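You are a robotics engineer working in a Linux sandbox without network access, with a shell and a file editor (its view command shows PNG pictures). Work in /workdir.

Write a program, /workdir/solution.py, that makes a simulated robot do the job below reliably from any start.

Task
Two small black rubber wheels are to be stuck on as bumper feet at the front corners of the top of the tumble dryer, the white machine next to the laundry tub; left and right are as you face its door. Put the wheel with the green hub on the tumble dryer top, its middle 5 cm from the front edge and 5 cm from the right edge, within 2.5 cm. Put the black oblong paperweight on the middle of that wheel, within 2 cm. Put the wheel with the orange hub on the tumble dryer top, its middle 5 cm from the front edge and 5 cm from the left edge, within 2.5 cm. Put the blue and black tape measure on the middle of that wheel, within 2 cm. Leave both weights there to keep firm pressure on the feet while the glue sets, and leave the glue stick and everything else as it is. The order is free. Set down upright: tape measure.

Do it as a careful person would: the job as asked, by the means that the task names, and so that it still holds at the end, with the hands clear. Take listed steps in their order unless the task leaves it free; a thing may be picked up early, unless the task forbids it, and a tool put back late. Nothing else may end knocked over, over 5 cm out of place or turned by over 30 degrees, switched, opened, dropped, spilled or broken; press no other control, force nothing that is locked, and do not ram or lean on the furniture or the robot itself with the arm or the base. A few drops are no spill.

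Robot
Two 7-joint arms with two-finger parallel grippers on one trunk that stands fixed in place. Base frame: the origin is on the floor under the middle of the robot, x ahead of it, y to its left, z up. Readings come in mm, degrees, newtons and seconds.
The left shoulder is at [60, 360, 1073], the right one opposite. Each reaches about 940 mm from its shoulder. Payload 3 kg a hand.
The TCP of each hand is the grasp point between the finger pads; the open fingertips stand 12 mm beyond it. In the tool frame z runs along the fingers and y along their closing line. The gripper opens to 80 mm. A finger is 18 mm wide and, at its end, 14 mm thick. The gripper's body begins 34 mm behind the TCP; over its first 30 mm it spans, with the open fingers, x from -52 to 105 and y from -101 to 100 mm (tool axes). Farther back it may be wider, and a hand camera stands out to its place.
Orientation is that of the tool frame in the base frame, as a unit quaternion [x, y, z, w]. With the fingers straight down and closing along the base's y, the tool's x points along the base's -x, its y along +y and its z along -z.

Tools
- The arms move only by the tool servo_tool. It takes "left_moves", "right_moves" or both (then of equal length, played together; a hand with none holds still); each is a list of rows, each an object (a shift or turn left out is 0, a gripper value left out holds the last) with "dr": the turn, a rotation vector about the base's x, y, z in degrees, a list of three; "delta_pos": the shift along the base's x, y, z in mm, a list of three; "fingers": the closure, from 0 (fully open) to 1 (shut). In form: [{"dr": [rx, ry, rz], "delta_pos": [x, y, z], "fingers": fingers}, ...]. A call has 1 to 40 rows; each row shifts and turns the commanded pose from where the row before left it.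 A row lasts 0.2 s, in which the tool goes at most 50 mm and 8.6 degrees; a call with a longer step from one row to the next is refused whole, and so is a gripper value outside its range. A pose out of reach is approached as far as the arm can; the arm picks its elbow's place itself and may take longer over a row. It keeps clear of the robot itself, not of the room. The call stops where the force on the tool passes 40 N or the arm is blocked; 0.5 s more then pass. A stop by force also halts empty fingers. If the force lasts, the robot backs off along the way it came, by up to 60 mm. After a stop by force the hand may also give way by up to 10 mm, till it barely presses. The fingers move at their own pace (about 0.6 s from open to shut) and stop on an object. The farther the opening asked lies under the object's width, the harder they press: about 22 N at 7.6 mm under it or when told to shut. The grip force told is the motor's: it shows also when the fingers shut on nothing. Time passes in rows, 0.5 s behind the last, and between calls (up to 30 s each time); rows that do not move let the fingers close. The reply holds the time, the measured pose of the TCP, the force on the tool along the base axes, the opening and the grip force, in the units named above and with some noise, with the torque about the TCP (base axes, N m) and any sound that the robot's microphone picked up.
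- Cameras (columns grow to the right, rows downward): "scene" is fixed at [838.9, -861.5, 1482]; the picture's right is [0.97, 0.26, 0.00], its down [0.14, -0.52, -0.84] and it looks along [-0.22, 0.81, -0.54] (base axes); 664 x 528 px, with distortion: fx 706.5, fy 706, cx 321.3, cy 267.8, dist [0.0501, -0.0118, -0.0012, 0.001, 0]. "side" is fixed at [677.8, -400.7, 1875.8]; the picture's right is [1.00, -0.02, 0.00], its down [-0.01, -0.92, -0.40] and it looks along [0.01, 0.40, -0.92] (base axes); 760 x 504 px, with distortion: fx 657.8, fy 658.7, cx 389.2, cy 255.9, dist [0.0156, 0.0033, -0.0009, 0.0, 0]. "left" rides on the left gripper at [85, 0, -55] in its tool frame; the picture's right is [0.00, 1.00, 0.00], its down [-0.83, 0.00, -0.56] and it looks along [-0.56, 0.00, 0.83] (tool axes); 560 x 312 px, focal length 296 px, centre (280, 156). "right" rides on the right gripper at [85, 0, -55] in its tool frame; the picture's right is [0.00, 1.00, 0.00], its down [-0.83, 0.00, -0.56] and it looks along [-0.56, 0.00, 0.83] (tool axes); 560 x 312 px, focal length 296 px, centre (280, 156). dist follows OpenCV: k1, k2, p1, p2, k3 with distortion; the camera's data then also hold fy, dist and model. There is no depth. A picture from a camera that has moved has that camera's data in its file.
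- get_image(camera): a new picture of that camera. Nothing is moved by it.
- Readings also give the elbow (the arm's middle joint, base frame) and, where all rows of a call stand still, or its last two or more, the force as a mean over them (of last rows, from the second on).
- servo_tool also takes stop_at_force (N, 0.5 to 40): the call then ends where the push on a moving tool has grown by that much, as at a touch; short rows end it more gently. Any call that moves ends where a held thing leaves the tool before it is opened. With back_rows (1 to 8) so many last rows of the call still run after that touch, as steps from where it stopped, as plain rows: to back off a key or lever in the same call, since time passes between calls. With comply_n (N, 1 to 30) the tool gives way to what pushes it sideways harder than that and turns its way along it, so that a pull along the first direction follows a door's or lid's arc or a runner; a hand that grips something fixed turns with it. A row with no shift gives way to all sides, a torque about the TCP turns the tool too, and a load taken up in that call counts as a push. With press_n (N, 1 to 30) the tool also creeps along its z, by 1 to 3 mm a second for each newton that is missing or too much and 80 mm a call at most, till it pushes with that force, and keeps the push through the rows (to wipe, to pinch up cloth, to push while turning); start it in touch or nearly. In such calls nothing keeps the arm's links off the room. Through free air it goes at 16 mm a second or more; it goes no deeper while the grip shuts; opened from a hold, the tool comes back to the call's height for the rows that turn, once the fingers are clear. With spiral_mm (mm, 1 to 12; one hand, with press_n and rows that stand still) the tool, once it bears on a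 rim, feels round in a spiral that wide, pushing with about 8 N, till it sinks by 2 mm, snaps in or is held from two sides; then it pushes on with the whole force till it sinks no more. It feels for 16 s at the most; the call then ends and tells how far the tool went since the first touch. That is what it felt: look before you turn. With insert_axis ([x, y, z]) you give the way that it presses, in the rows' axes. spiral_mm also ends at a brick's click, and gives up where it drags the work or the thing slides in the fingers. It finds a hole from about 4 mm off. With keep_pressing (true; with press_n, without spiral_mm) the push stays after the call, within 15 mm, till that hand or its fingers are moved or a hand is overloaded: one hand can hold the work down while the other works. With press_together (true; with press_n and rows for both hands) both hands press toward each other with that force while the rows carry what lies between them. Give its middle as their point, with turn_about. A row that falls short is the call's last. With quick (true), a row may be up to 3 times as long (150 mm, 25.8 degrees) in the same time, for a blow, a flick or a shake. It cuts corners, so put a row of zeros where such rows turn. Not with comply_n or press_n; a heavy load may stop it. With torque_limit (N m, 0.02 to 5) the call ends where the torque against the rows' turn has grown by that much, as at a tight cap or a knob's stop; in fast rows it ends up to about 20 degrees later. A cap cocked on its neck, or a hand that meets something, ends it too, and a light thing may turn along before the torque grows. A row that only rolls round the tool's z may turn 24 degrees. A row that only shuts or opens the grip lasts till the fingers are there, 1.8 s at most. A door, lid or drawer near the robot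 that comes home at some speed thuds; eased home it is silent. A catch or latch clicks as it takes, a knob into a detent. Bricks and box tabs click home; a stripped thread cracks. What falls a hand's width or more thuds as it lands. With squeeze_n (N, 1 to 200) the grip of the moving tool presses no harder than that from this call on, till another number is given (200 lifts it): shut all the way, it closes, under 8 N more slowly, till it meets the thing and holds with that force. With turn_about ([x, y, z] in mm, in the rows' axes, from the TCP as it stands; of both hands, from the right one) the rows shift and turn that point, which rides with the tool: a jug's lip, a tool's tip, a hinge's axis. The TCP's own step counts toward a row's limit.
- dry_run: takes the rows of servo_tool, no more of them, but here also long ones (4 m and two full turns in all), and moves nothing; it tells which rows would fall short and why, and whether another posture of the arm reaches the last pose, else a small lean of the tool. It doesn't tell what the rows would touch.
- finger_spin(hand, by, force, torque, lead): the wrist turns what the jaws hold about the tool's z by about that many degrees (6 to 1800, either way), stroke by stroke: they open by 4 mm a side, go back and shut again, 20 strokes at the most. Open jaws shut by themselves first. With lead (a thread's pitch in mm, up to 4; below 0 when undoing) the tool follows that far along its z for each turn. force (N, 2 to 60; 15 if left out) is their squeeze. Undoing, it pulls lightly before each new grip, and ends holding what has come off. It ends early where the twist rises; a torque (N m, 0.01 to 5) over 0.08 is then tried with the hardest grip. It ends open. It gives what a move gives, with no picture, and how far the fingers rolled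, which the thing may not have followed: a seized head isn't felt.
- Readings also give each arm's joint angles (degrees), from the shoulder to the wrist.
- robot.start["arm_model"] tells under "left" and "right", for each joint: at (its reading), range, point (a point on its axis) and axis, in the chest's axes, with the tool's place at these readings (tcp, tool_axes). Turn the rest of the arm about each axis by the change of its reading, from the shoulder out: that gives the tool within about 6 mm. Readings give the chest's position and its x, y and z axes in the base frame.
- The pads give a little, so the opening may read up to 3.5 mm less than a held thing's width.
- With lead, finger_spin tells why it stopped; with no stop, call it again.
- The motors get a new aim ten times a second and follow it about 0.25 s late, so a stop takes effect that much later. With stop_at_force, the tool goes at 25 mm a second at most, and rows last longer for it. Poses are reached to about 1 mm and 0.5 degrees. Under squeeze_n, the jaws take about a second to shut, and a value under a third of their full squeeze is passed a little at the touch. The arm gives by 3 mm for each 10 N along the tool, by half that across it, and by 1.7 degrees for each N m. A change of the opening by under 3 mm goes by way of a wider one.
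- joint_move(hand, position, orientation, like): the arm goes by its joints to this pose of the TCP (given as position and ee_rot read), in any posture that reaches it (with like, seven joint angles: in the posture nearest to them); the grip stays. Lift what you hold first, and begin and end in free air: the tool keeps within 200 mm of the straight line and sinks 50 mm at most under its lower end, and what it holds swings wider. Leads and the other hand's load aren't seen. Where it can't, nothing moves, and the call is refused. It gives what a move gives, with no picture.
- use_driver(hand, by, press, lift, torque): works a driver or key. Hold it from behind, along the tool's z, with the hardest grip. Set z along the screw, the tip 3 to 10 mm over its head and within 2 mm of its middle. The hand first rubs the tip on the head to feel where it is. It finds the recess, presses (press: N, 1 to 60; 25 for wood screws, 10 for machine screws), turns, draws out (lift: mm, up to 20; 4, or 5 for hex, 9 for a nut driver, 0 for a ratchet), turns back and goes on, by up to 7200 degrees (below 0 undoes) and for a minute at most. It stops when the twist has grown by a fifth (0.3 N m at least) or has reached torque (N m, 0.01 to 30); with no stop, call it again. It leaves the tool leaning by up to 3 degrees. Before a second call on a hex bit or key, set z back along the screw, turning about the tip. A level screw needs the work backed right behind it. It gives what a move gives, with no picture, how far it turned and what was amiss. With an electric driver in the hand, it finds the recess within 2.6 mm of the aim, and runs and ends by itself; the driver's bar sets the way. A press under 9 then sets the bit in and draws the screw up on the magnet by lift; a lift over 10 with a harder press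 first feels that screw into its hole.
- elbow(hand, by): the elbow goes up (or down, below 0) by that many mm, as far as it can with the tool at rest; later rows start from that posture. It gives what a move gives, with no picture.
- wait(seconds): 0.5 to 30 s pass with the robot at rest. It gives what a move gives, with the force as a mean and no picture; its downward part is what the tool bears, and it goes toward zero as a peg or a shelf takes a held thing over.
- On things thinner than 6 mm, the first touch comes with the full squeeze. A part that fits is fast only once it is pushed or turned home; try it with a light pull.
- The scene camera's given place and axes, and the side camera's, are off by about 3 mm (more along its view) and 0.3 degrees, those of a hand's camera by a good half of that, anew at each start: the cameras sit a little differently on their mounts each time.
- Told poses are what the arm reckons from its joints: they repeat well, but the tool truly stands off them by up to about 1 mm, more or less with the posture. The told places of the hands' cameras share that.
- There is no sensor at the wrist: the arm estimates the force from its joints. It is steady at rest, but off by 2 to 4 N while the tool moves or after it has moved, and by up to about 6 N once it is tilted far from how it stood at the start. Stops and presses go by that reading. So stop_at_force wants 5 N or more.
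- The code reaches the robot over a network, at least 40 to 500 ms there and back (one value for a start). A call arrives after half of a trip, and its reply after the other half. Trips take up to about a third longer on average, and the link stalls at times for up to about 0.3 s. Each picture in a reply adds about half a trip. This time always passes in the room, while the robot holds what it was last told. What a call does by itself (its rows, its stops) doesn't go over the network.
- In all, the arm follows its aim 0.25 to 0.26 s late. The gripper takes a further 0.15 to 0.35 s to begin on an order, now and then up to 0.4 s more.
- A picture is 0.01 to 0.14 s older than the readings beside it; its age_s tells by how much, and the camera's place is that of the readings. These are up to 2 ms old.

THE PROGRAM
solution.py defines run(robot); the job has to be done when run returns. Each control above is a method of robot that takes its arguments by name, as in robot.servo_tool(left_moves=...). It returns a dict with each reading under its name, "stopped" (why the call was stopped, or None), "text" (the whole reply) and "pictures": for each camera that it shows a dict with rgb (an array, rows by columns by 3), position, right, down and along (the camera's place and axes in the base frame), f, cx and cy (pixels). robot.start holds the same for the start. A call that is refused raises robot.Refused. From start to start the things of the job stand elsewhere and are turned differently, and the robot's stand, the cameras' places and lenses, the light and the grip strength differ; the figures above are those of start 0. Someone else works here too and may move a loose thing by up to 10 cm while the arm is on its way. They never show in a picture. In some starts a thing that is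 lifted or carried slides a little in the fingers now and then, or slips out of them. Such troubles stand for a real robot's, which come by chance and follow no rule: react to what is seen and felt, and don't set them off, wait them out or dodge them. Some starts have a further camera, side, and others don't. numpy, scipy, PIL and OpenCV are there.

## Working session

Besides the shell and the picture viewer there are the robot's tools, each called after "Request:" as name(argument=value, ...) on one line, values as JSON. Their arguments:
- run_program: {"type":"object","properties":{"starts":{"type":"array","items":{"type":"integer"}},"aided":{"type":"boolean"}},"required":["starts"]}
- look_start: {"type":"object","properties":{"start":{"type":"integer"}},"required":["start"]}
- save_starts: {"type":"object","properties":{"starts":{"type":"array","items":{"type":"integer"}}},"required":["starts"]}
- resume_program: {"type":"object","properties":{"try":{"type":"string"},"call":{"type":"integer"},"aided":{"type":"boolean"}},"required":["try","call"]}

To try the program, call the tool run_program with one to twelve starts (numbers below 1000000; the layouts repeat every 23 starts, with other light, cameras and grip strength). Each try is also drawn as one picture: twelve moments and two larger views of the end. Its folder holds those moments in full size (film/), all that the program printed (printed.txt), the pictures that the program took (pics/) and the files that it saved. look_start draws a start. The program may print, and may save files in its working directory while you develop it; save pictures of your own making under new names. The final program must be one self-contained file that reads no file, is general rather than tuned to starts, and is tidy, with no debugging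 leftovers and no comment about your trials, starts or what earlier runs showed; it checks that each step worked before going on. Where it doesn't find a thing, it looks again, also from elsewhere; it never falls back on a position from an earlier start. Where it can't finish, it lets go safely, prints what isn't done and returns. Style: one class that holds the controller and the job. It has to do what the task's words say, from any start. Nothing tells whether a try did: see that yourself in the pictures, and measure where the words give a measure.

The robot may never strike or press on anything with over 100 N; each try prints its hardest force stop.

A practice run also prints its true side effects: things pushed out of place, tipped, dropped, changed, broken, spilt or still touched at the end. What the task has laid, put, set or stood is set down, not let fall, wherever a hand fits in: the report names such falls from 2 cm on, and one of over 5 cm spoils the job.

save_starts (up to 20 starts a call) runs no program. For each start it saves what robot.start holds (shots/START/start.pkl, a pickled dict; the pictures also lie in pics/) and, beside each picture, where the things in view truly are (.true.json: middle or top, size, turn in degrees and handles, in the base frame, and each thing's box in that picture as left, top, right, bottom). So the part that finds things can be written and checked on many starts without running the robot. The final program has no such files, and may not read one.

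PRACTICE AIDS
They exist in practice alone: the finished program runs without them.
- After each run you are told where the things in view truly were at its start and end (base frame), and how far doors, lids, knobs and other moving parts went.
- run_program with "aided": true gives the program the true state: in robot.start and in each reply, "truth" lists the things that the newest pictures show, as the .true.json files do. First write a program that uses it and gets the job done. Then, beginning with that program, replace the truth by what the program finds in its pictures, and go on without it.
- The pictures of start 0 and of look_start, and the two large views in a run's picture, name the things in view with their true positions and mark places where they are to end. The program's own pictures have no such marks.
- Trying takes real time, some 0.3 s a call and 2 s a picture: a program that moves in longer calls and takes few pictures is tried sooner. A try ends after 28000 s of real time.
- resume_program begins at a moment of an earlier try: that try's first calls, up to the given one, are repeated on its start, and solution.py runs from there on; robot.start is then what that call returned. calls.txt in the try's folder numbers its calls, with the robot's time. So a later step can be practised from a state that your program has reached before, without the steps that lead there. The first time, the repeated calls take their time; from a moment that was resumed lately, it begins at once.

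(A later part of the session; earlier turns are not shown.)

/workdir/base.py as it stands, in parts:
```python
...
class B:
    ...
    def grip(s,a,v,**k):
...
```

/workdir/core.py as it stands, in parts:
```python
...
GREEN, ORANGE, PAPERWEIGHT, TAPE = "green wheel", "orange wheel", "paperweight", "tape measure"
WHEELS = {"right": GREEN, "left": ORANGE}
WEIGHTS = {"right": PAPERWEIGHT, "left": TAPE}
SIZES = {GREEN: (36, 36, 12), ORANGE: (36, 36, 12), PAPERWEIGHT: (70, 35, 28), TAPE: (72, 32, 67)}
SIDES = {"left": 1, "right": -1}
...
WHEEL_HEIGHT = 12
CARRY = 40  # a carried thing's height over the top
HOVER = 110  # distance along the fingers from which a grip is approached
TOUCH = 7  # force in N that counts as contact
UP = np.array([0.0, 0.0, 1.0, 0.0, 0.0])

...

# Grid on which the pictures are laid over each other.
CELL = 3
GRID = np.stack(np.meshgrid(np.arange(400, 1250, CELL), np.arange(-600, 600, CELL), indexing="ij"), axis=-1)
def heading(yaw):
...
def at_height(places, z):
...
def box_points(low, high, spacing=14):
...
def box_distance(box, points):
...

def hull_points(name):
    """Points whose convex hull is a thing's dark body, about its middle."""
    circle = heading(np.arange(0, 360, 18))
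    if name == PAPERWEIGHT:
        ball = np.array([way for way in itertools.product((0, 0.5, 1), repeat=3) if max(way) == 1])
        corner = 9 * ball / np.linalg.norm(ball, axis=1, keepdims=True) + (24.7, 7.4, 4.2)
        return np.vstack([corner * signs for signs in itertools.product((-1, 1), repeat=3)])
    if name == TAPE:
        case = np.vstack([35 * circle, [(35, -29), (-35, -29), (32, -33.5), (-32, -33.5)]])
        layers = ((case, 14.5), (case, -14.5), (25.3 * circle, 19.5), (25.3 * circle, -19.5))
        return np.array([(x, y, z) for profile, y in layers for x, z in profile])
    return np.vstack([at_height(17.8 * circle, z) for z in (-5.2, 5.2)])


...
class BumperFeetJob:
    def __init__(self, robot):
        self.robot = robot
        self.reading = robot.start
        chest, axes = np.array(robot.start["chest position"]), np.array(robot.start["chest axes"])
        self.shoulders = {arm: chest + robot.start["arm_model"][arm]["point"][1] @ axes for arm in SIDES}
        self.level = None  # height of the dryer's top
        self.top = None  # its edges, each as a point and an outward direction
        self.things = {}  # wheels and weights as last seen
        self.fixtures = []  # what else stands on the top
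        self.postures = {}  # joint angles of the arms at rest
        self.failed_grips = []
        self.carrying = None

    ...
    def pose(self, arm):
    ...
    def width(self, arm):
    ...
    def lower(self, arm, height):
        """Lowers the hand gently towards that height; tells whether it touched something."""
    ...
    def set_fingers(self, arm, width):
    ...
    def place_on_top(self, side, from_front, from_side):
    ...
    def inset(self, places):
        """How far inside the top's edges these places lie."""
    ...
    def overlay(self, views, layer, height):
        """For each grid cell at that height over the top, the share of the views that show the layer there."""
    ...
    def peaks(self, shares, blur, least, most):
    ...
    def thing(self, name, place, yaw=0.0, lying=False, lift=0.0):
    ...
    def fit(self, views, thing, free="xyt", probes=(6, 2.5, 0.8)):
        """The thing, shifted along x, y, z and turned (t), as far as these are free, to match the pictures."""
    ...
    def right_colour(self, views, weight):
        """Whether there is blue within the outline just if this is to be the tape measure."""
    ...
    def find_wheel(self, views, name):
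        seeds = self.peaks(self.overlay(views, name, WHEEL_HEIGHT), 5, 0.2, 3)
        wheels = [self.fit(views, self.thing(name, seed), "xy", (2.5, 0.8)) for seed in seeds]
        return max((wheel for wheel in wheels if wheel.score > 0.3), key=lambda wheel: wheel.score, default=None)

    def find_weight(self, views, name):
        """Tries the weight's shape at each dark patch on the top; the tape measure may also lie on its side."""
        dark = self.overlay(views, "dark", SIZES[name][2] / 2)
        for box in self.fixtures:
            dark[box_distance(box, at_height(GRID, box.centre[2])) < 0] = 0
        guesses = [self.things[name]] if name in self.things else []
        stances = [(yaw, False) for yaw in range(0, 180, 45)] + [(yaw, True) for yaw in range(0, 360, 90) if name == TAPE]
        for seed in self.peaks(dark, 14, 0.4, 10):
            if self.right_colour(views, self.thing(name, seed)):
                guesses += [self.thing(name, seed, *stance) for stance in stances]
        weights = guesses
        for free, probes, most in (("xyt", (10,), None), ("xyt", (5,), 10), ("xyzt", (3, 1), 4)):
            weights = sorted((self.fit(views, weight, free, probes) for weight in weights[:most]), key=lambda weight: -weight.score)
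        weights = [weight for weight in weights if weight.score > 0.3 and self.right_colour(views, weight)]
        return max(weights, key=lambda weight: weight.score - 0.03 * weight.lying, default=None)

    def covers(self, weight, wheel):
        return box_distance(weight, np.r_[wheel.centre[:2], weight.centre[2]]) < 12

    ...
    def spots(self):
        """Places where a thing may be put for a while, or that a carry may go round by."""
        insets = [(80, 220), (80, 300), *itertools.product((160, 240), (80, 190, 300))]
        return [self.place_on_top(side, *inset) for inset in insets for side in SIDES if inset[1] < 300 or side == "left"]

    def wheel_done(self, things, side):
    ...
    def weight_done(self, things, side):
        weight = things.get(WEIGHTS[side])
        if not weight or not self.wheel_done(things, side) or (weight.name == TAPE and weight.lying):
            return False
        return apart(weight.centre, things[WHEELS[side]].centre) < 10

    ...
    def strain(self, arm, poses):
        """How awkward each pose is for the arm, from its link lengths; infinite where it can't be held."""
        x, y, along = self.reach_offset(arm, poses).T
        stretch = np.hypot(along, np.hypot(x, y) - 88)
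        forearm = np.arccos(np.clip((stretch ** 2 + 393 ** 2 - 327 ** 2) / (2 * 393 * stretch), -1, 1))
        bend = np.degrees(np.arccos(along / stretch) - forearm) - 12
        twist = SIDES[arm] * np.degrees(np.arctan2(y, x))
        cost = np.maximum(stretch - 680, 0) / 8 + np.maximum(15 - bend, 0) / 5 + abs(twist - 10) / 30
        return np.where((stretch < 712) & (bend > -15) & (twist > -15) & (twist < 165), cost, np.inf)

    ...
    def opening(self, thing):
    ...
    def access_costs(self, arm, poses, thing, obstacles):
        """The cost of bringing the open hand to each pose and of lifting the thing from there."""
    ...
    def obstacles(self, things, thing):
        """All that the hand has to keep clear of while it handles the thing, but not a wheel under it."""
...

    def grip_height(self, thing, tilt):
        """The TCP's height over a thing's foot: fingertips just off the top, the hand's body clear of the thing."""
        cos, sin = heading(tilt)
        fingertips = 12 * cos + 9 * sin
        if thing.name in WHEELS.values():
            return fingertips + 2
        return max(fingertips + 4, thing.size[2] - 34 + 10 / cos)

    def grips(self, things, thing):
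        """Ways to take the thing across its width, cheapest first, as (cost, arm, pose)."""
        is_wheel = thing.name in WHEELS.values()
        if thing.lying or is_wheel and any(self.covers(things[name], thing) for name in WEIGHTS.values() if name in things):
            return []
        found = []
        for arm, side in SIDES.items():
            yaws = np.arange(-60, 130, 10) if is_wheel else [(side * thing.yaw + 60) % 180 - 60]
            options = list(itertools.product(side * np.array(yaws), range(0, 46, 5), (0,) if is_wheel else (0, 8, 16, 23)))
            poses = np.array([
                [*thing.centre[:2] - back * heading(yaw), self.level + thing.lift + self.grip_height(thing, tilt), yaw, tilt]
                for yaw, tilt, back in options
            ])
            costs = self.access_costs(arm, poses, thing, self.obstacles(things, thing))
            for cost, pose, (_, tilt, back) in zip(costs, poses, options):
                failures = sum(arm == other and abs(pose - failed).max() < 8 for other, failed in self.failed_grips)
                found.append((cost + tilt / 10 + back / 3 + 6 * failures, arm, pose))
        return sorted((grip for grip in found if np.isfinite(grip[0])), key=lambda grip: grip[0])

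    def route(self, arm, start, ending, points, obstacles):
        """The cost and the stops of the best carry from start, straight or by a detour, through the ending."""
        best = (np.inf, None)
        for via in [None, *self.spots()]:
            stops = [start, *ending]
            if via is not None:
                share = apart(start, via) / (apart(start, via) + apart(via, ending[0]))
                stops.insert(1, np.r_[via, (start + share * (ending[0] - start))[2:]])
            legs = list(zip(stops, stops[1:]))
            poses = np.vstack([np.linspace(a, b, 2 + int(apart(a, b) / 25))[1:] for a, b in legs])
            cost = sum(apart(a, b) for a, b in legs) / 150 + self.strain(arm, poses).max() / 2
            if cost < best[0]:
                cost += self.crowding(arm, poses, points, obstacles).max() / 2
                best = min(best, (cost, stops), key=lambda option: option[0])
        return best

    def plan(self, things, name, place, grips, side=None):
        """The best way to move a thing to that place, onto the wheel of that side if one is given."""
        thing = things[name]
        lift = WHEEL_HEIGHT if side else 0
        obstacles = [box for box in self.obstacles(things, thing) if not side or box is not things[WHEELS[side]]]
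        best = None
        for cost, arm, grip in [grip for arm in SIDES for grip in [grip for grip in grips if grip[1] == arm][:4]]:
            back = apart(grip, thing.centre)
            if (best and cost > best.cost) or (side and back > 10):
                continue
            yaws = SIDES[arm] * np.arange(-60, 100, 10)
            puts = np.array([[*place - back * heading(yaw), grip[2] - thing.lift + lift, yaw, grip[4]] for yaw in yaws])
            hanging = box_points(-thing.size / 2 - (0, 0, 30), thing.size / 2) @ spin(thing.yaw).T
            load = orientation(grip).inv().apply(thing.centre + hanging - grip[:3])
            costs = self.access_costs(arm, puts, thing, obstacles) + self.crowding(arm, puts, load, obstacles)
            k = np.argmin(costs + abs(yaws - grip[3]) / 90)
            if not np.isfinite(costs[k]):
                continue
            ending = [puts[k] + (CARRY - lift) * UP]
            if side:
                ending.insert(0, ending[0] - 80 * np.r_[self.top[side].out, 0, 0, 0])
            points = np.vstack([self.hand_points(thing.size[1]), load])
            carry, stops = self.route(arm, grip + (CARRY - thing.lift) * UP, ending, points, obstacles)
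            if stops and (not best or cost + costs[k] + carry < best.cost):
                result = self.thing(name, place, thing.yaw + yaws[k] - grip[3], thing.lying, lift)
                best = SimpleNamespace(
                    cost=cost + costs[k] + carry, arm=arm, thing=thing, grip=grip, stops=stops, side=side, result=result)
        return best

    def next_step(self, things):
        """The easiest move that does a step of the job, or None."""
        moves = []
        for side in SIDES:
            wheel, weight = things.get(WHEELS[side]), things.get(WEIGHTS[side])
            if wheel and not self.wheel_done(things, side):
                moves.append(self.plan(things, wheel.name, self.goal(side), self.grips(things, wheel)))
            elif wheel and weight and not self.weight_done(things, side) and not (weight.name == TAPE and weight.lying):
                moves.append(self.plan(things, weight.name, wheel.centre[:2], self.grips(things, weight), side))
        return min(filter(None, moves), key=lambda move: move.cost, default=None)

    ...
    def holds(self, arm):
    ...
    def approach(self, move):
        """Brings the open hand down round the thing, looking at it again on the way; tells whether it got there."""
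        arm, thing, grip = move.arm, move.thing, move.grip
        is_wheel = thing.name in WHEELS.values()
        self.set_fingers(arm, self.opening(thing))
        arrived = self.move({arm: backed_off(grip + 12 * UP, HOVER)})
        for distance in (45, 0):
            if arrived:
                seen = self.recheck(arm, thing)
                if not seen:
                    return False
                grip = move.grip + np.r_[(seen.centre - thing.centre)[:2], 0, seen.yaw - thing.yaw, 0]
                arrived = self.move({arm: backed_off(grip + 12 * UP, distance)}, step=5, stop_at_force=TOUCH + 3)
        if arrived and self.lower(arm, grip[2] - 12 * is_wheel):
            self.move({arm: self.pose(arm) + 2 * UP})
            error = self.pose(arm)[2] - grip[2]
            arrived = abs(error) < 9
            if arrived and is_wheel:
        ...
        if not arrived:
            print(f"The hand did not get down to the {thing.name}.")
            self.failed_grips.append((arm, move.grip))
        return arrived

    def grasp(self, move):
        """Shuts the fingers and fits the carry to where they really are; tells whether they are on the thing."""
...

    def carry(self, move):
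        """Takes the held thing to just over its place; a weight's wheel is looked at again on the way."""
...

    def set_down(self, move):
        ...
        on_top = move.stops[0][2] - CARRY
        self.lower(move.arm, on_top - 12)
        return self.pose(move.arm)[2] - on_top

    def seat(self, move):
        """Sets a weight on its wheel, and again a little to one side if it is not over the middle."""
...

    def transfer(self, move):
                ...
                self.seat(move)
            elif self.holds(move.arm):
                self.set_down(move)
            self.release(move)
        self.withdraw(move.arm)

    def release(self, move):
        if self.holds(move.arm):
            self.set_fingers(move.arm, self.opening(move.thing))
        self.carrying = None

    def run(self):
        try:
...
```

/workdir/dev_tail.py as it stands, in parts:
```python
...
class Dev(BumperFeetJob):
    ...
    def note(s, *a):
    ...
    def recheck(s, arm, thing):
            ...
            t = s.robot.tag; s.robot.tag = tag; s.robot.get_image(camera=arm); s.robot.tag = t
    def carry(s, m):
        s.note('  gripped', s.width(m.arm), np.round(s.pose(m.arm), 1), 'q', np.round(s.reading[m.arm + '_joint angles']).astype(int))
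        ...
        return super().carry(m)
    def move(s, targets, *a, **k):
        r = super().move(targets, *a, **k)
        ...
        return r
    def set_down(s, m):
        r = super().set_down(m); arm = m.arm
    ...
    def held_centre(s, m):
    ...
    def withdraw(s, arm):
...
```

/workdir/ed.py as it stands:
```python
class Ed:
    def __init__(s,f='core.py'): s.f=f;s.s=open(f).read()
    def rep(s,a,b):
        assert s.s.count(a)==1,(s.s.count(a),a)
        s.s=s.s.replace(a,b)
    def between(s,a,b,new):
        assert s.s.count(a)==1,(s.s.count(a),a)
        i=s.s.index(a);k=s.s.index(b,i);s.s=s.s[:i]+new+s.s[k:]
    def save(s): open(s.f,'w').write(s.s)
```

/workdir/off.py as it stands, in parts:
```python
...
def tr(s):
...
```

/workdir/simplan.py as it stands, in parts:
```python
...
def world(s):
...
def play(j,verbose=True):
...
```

```bash
cd /workdir && cat > e1.py <<'E'
from ed import Ed
e=Ed()
e.rep('''TOUCH = 7  # force in N that counts as contact
''','''SLIDE = 8  # how far a weight may slide down in the fingers before it is taken anew
TOUCH = 7  # force in N that counts as contact
''')
e.between("    def find_weight(self, views, name):","    def covers(",'''    def best_fit(self, views, guesses):
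        """Fits the guesses at a weight, fewer and finer each round; gives the best, if the pictures bear it out."""
        for free, probes, most in (("xyt", (8,), None), ("xyt", (4,), 12), ("xyzt", (3, 1), 5)):
            guesses = sorted((self.fit(views, guess, free, probes) for guess in guesses[:most]), key=by_score)
        return next((weight for weight in guesses if weight.score > 0.3 and self.right_colour(views, weight)), None)

    def find_weight(self, views, name):
        """Tries the weight's shape at each dark patch on the top; the tape measure may also lie on its side."""
        dark = self.overlay(views, "dark", SIZES[name][2] / 2)
        for box in self.fixtures:
            dark[box_distance(box, at_height(GRID, box.centre[2])) < 0] = 0
        seeds = [seed for seed in self.peaks(dark, 14, 0.4, 10) if self.right_colour(views, self.thing(name, seed))]
        expected = [self.things[name]] if name in self.things else []
        found = self.best_fit(views, expected + [self.thing(name, seed, yaw) for seed in seeds for yaw in range(0, 180, 30)])
        if name == TAPE and (not found or found.score < 0.42):
            lying = self.best_fit(views, [self.thing(name, seed, yaw, True) for seed in seeds for yaw in range(0, 360, 45)])
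            if lying and (not found or lying.score > found.score + 0.05):
                return lying
        return found

''')
e.rep('''        return max((wheel for wheel in wheels if wheel.score > 0.3), key=lambda wheel: wheel.score, default=None)''',
'''        return min((wheel for wheel in wheels if wheel.score > 0.3), key=by_score, default=None)''')
e.rep('''def hull_points(name):''','''def by_score(thing):
    return -thing.score


def hull_points(name):''')
# planner
e.rep('''        insets = [(80, 220), (80, 300), *itertools.product((160, 240), (80, 190, 300))]
        return [self.place_on_top(side, *inset) for inset in insets for side in SIDES if inset[1] < 300 or side == "left"]
''','''        return [self.place_on_top("left", *spot) for spot in SPOTS]
''')
e.rep('''        """Places where a thing may be put for a while, or that a carry may go round by."""
''','')
e.rep('''# Grid on which''','''# Where a thing may be put for a while, or a carry may go round by: distances from the front and left edges.
SPOTS = [*itertools.product((80,), (220, 300, 380)), *itertools.product((160, 240), (80, 190, 300, 410, 520))]

# Grid on which''')
e.rep("(stretch < 712)","(stretch < 714)")
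e.between("    def grip_height(self, thing, tilt):","    def route(",'''    def grip_height(self, thing, tilt):
        """The TCP's height over a thing's foot: fingertips just off the top, the hand's body clear of it and the thing."""
        cos, sin = heading(tilt)
        fingertips = 12 * cos + 9 * sin
        if thing.name in WHEELS.values():
            return fingertips + 2
        return max(fingertips + 4, 52 * sin - 42 * cos + 10, thing.size[2] - 34 + 10 / cos)

    def grips(self, things, thing):
        """For each arm, its few best ways to take the thing across its width; a far one is taken by its near end."""
        is_wheel = thing.name in WHEELS.values()
        if thing.lying or is_wheel and any(self.covers(things[name], thing) for name in WEIGHTS.values() if name in things):
            return []
        found = []
        for arm, side in SIDES.items():
            if is_wheel:
                options = itertools.product(range(-60, 130, 10), range(0, 46, 5), (0, 5))
            else:
                options = itertools.product([(side * thing.yaw + 60) % 180 - 60], range(0, 51, 5), (0, 8, 16, 23, 28))
            yaws, tilts, backs = np.array(list(options), float).T
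            heights = [self.level + thing.lift + self.grip_height(thing, tilt) for tilt in tilts]
            poses = np.c_[thing.centre[:2] - backs[:, None] * heading(side * yaws), heights, side * yaws, tilts]
            costs = self.access_costs(arm, poses, thing, self.obstacles(things, thing)) + tilts / 10 + backs / 3
            for failed in self.failed_grips[arm]:
                costs += 6 * (abs(poses - failed).max(axis=1) < 8)
            found += [(costs[k], arm, poses[k]) for k in np.argsort(costs)[:4] if np.isfinite(costs[k])]
        return found

''')
e.rep("self.failed_grips = []","self.failed_grips = {arm: [] for arm in SIDES}")
e.s=e.s.replace("self.failed_grips.append((arm, move.grip))","self.failed_grips[arm].append(move.grip)")
e.rep("for cost, arm, grip in [grip for arm in SIDES for grip in [grip for grip in grips if grip[1] == arm][:4]]:","for cost, arm, grip in grips:")
e.rep("box_points(-thing.size / 2 - (0, 0, 30), thing.size / 2)","box_points(-thing.size / 2 - (0, 0, 20), thing.size / 2)")
e.rep("self.thing(name, place, thing.yaw + yaws[k] - grip[3], thing.lying, lift)","self.thing(name, place, yaws[k], lift=lift)")
e.rep(" and not (weight.name == TAPE and weight.lying):\n                moves",":\n                moves")
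e.rep("or (weight.name == TAPE and weight.lying):","or weight.lying:")
e.between("    def carry(self, move):","    def set_down(",'''    def carry(self, move, stops):
        """Takes the held thing along the stops; tells whether it got there."""
        for stop in stops:
            arrived = self.move({move.arm: stop}, step=15)
            if not self.holds(move.arm):
                print(f"The {move.thing.name} slipped out of the fingers.")
                return False
            if not arrived:
                print(f"The carry of the {move.thing.name} was cut short.")
                return False
        return True

''')
e.between("    def seat(self, move):","    def release(",'''    def load_wheel(self, move):
        """From beside the wheel, puts the held weight on its middle, or leaves it standing there if that isn't safe."""
        arm, wheel = move.arm, self.things[WHEELS[move.side]]
        beside, over = move.stops[-2:]
        if self.lower(arm, beside[2] - CARRY + SLIDE):
            print(f"The {move.thing.name} has slid in the fingers.")
            return
        seen = self.carry(move, [beside]) and self.recheck(arm, wheel)
        if seen:
            self.things[wheel.name] = seen
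            over = over + np.r_[(seen.centre - wheel.centre)[:2], 0, 0, 0]
        if not (seen and self.carry(move, [over])):
            self.set_down(move)
        elif not self.seat(move) and self.holds(arm):
            print(f"The {move.thing.name} did not come to rest on its wheel.")
            rise = self.pose(arm)[2] + 20 - over[2]
            self.carry(move, [over + rise * UP, beside + rise * UP])
            self.set_down(move)

    def seat(self, move):
        """Lowers the weight, again a little to one side if it is off the middle; tells whether it is on the wheel."""
        arm, wheel = move.arm, self.things[WHEELS[move.side]]
        for tries_left in (2, 1, 0):
            height = self.set_down(move)
            if not self.holds(arm) or not -6 < height - WHEEL_HEIGHT < SLIDE + 2:
                return False
            error = wheel.centre[:2] - self.held_centre(move)
            if np.linalg.norm(error) < 6 or not tries_left:
                return True
            raised = self.pose(arm) + 10 * UP
            self.carry(move, [raised, raised + np.r_[error, 0, 0, 0]])

    def transfer(self, move):
        """Makes the move as far as it goes; whatever happens, the hand ends empty and at rest."""
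        if self.approach(move) and self.grasp(move):
            if self.carry(move, move.stops[:-1] if move.side else move.stops) and move.side:
                self.load_wheel(move)
            else:
                self.set_down(move)
            self.release(move)
        self.withdraw(move.arm)

''')
e.rep('''        self.lower(move.arm, on_top - 12)
''','''        if self.holds(move.arm):
            self.lower(move.arm, on_top - 12)
''')
e.rep('''            self.set_fingers(move.arm, self.opening(move.thing))
        self.carrying = None
''','''            self.set_fingers(move.arm, self.opening(move.thing))
            self.things[move.thing.name] = move.result
        self.carrying = None
''')
e.save()
d=Ed('dev_tail.py')
d.between("    def carry(s, m):","    def move(",'''    def grasp(s, m):
        r = super().grasp(m)
        s.note('  gripped', s.width(m.arm), np.round(s.pose(m.arm), 1), 'q', np.round(s.reading[m.arm + '_joint angles']).astype(int))
        s.robot.tag = 'carry ' + m.thing.name
        return r
''')
d.save()
E
python3 e1.py; (OMP_NUM_THREADS=1 python3 reg.py '009*' | awk '{print}' | cut -c1-110); OMP_NUM_THREADS=1 python3 simplan.py 4 9 22 
```

```text
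009_start13 2 gr 3/0.67 or 3/0.66 pa 3/0.63 ta 2/0.57 t4.2
009_start13 25 gr 3/0.68 or 3/0.65 pa 3/0.64 ta 2/0.57 t3.3
009_start13 51 gr 3/0.70 or 3/0.65 pa 3/0.63 ta 2/0.58 t3.3
009_start13 77 gr 3/0.69 or 3/0.66 pa 3/0.64 ta 2/0.57 t3.2
009_start13 105 gr 3/0.69 or 3/0.66 pa 3/0.63 ta 3/0.51 t3.5
009_start13 133 gr 3/0.69 or 3/0.66 pa 3/0.59 ta 3/0.52 t3.1
009_start14 2 gr 1/0.61 or 1/0.63 pa 0/0.57 ta 2/0.50 t3.8
009_start14 28 gr 1/0.59 or 2/0.57 pa 1/0.51 ta 1/0.49 t2.9
009_start14 55 gr 2/0.58 or 2/0.58 pa 1/0.52 ta 1/0.50 t3.1
009_start14 83 gr 1/0.58 or 2/0.59 pa 2/0.49 ta 1/0.49 t2.8
009_start14 111 gr 1/0.58 or 4/0.35 pa 2/0.49 ta 4/0.39 t4.9
009_start18 2 gr 1/0.65 or 1/0.62 pa 2/0.58 ta 1/0.51 t4.2
009_start18 29 gr 2/0.69 or 0/0.63 pa 1/0.55 ta 1/0.52 t3.5
009_start18 57 gr 2/0.69 or 0/0.63 pa 1/0.60 ta 1/0.52 t3.4
009_start18 82 gr 2/0.69 or 0/0.63 pa 1/0.61 ta 1/0.50 t3.2
009_start18 109 gr 2/0.69 or 1/0.61 pa 1/0.61 ta 1/0.50 t3.2
009_start18 137 gr 2/0.69 or 1/0.61 pa 1/0.61 ta 1/0.46 t3.2
009_start21 2 gr 2/0.63 or 3/0.67 pa 2/0.61 ta 3/0.59 t4.3
009_start21 20 gr 2/0.65 or 3/0.68 pa 2/0.62 ta 3/0.62 t3.2
009_start21 46 gr 1/0.64 or 3/0.68 pa 2/0.61 ta 3/0.63 t3.2
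009_start21 74 gr 1/0.64 or 3/0.68 pa 2/0.53 ta 3/0.62 t3.5
009_start21 99 gr 1/0.64 or 3/0.68 pa 2/0.53 ta 2/0.61 t3.3
009_start21 125 gr 1/0.64 or 3/0.68 pa 2/0.53 ta 2/0.61 t3.3
009_start21 153 gr 1/0.64 or 3/0.68 pa 2/0.53 ta 3/0.53 t3.3
009_start22 2 gr 2/0.69 or 2/0.69 pa 2/0.62 ta 1/0.56 t4.1
009_start22 28 gr 2/0.69 or 2/0.68 pa 2/0.62 ta 1/0.53 t3.4
009_start22 56 gr 2/0.69 or 2/0.66 pa 2/0.56 ta 2/0.51 t3.5
009_start22 81 gr 2/0.69 or 2/0.68 pa 2/0.57 ta 2/0.51 t3.3
009_start22 107 gr 2/0.69 or 3/0.62 pa 2/0.57 ta 2/0.53 t3.4
009_start22 135 gr 2/0.69 or 3/0.62 pa 2/0.57 ta 2/0.47 t3.1
009_start4 2 gr 4/0.60 or 2/0.62 pa 3/0.61 ta 3/0.48 t3.9
009_start4 28 gr 3/0.59 or 3/0.54 pa 3/0.60 ta 3/0.46 t3.3
009_start4 54 gr 3/0.56 or 3/0.53 pa 2/0.61 ta 3/0.46 t3.2
009_start4 82 gr 3/0.55 or 3/0.53 pa 3/0.60 ta 3/0.45 t3.4
009_start7 2 gr 2/0.63 or 0/0.62 pa 3/0.54 ta 1/0.52 t4.3
009_start7 28 gr 2/0.60 or 1/0.59 pa 2/0.54 ta 1/0.46 t3.1
009_start7 56 gr 2/0.60 or 1/0.59 pa 3/0.53 ta 1/0.44 t2.8
009_start7 81 gr 2/0.60 or 1/0.59 pa 2/0.47 ta 1/0.44 t3.4
009_start7 107 gr 3/0.68 or 1/0.59 pa 2/0.48 ta 1/0.43 t3.3
009_start7 130 gr 3/0.68 or 1/0.59 pa 2/0.47 ta 1/0.44 t2.9
009_start7 158 gr 4/0.68 or 1/0.59 pa 3/0.53 ta 1/0.45 t3.2
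009_start9 2 gr 3/0.69 or 3/0.68 pa 3/0.60 ta 1/0.51 t4.1
009_start9 28 gr 2/0.70 or 3/0.68 pa 2/0.63 ta 2/0.50 t3.4
009_start9 54 gr 2/0.70 or 2/0.66 pa 2/0.62 ta 2/0.51 t3.1
009_start9 82 gr 2/0.71 or 2/0.66 pa 2/0.64 ta 2/0.55 t3.1
009_start9 107 gr 2/0.70 or 2/0.66 pa 2/0.62 ta 2/0.55 t3.4
009_start9 135 gr 2/0.70 or 2/0.66 pa 2/0.52 ta 2/0.55 t3.6
4
   orange  left  cost  1.3 [729 108 -10   0] back 0 -> [620 260   0] t 1.8
   green   right cost  1.6 [734 -70  10   0] back 0 -> [ 620 -240    0] t 1.1
   tape m  left  cost  3.3 [845 239   0  10] back 0 -> [620 180   0] [620 260   0] t 0.2
   paperw  right cost 30.7 [894 -11   0  50] back 23 -> [730  10 -18] [708  18 -20] t 5.0
   paperw  left  cost  4.1 [730  10 -20  15] back 0 -> [ 620 -160  -40] [ 620 -240  -40] t 0.3
    (5, [])
9
   green   right cost  1.5 [ 723 -120   10    0] back 0 -> [ 620 -290    0] t 1.9
   orange  left  cost  1.7 [707  25 -20   0] back 0 -> [620 210 -10] t 1.1
   tape m  left  cost  3.4 [831 219   0   5] back 0 -> [620 130   0] [620 210   0] t 0.3
   paperw  right cost 27.1 [ 895 -294    0   50] back 8 -> [ 810 -260  -19] [ 616 -203  -60] [ 616 -283  -60] t 3.7
    (4, [])
22
   green   right cost 14.7 [ 909 -118  -10   35] back 0 -> [ 670 -290  -50] t 0.2
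   paperw  right cost 11.1 [ 916 -236    0   40] back 0 -> [ 670 -210  -50] [ 670 -290  -50] t 0.2
   tape m  left  cost 20.0 [816  84   0  20] back 0 -> [860 180   0] t 2.8
   orange  right cost 13.5 [894  -3  20  45] back 0 -> [670 210  10] t 0.3
   tape m  left  cost  4.3 [860 180   0  15] back 0 -> [670 130   0] [670 210   0] t 0.2
    (5, [])
```

```bash
cd /workdir && cat core.py dev_tail.py > solution.py && python3 -c "import solution" && cat > rndplan.py <<'E'
from simplan import *
def case(seed):
    rng=np.random.default_rng(seed);s=seed%23;j=world(s);c=np.array(tr(s)['tumble dryer top']['top'])
    n=list(SIZES)[rng.integers(4)]
    for _ in range(200):
        p=j.things[n].centre[:2]+rng.uniform(55,100)*heading(rng.uniform(0,360));t=j.thing(n,p,0.)
        pts=t.centre+box_points(-t.size/2,t.size/2)
        if j.inset(p)<22 or min(np.linalg.norm(t.centre-sh) for sh in j.shoulders.values())>950: continue
        if min(box_distance(b,pts).min() for b in j.obstacles(j.things,t))>12: break
    j.things[n]=t;t0=time.time();r=play(j,False)
    return seed,s,n,np.round(p).astype(int).tolist(),r,round(time.time()-t0)
if __name__=='__main__':
    for seed in range(int(sys.argv[1]),int(sys.argv[2])):
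        print(*case(seed),flush=True)
E
OMP_NUM_THREADS=1 nohup python3 rndplan.py 0 230 > rnd1.txt 2>&1 &
```

```text
(no output)
```

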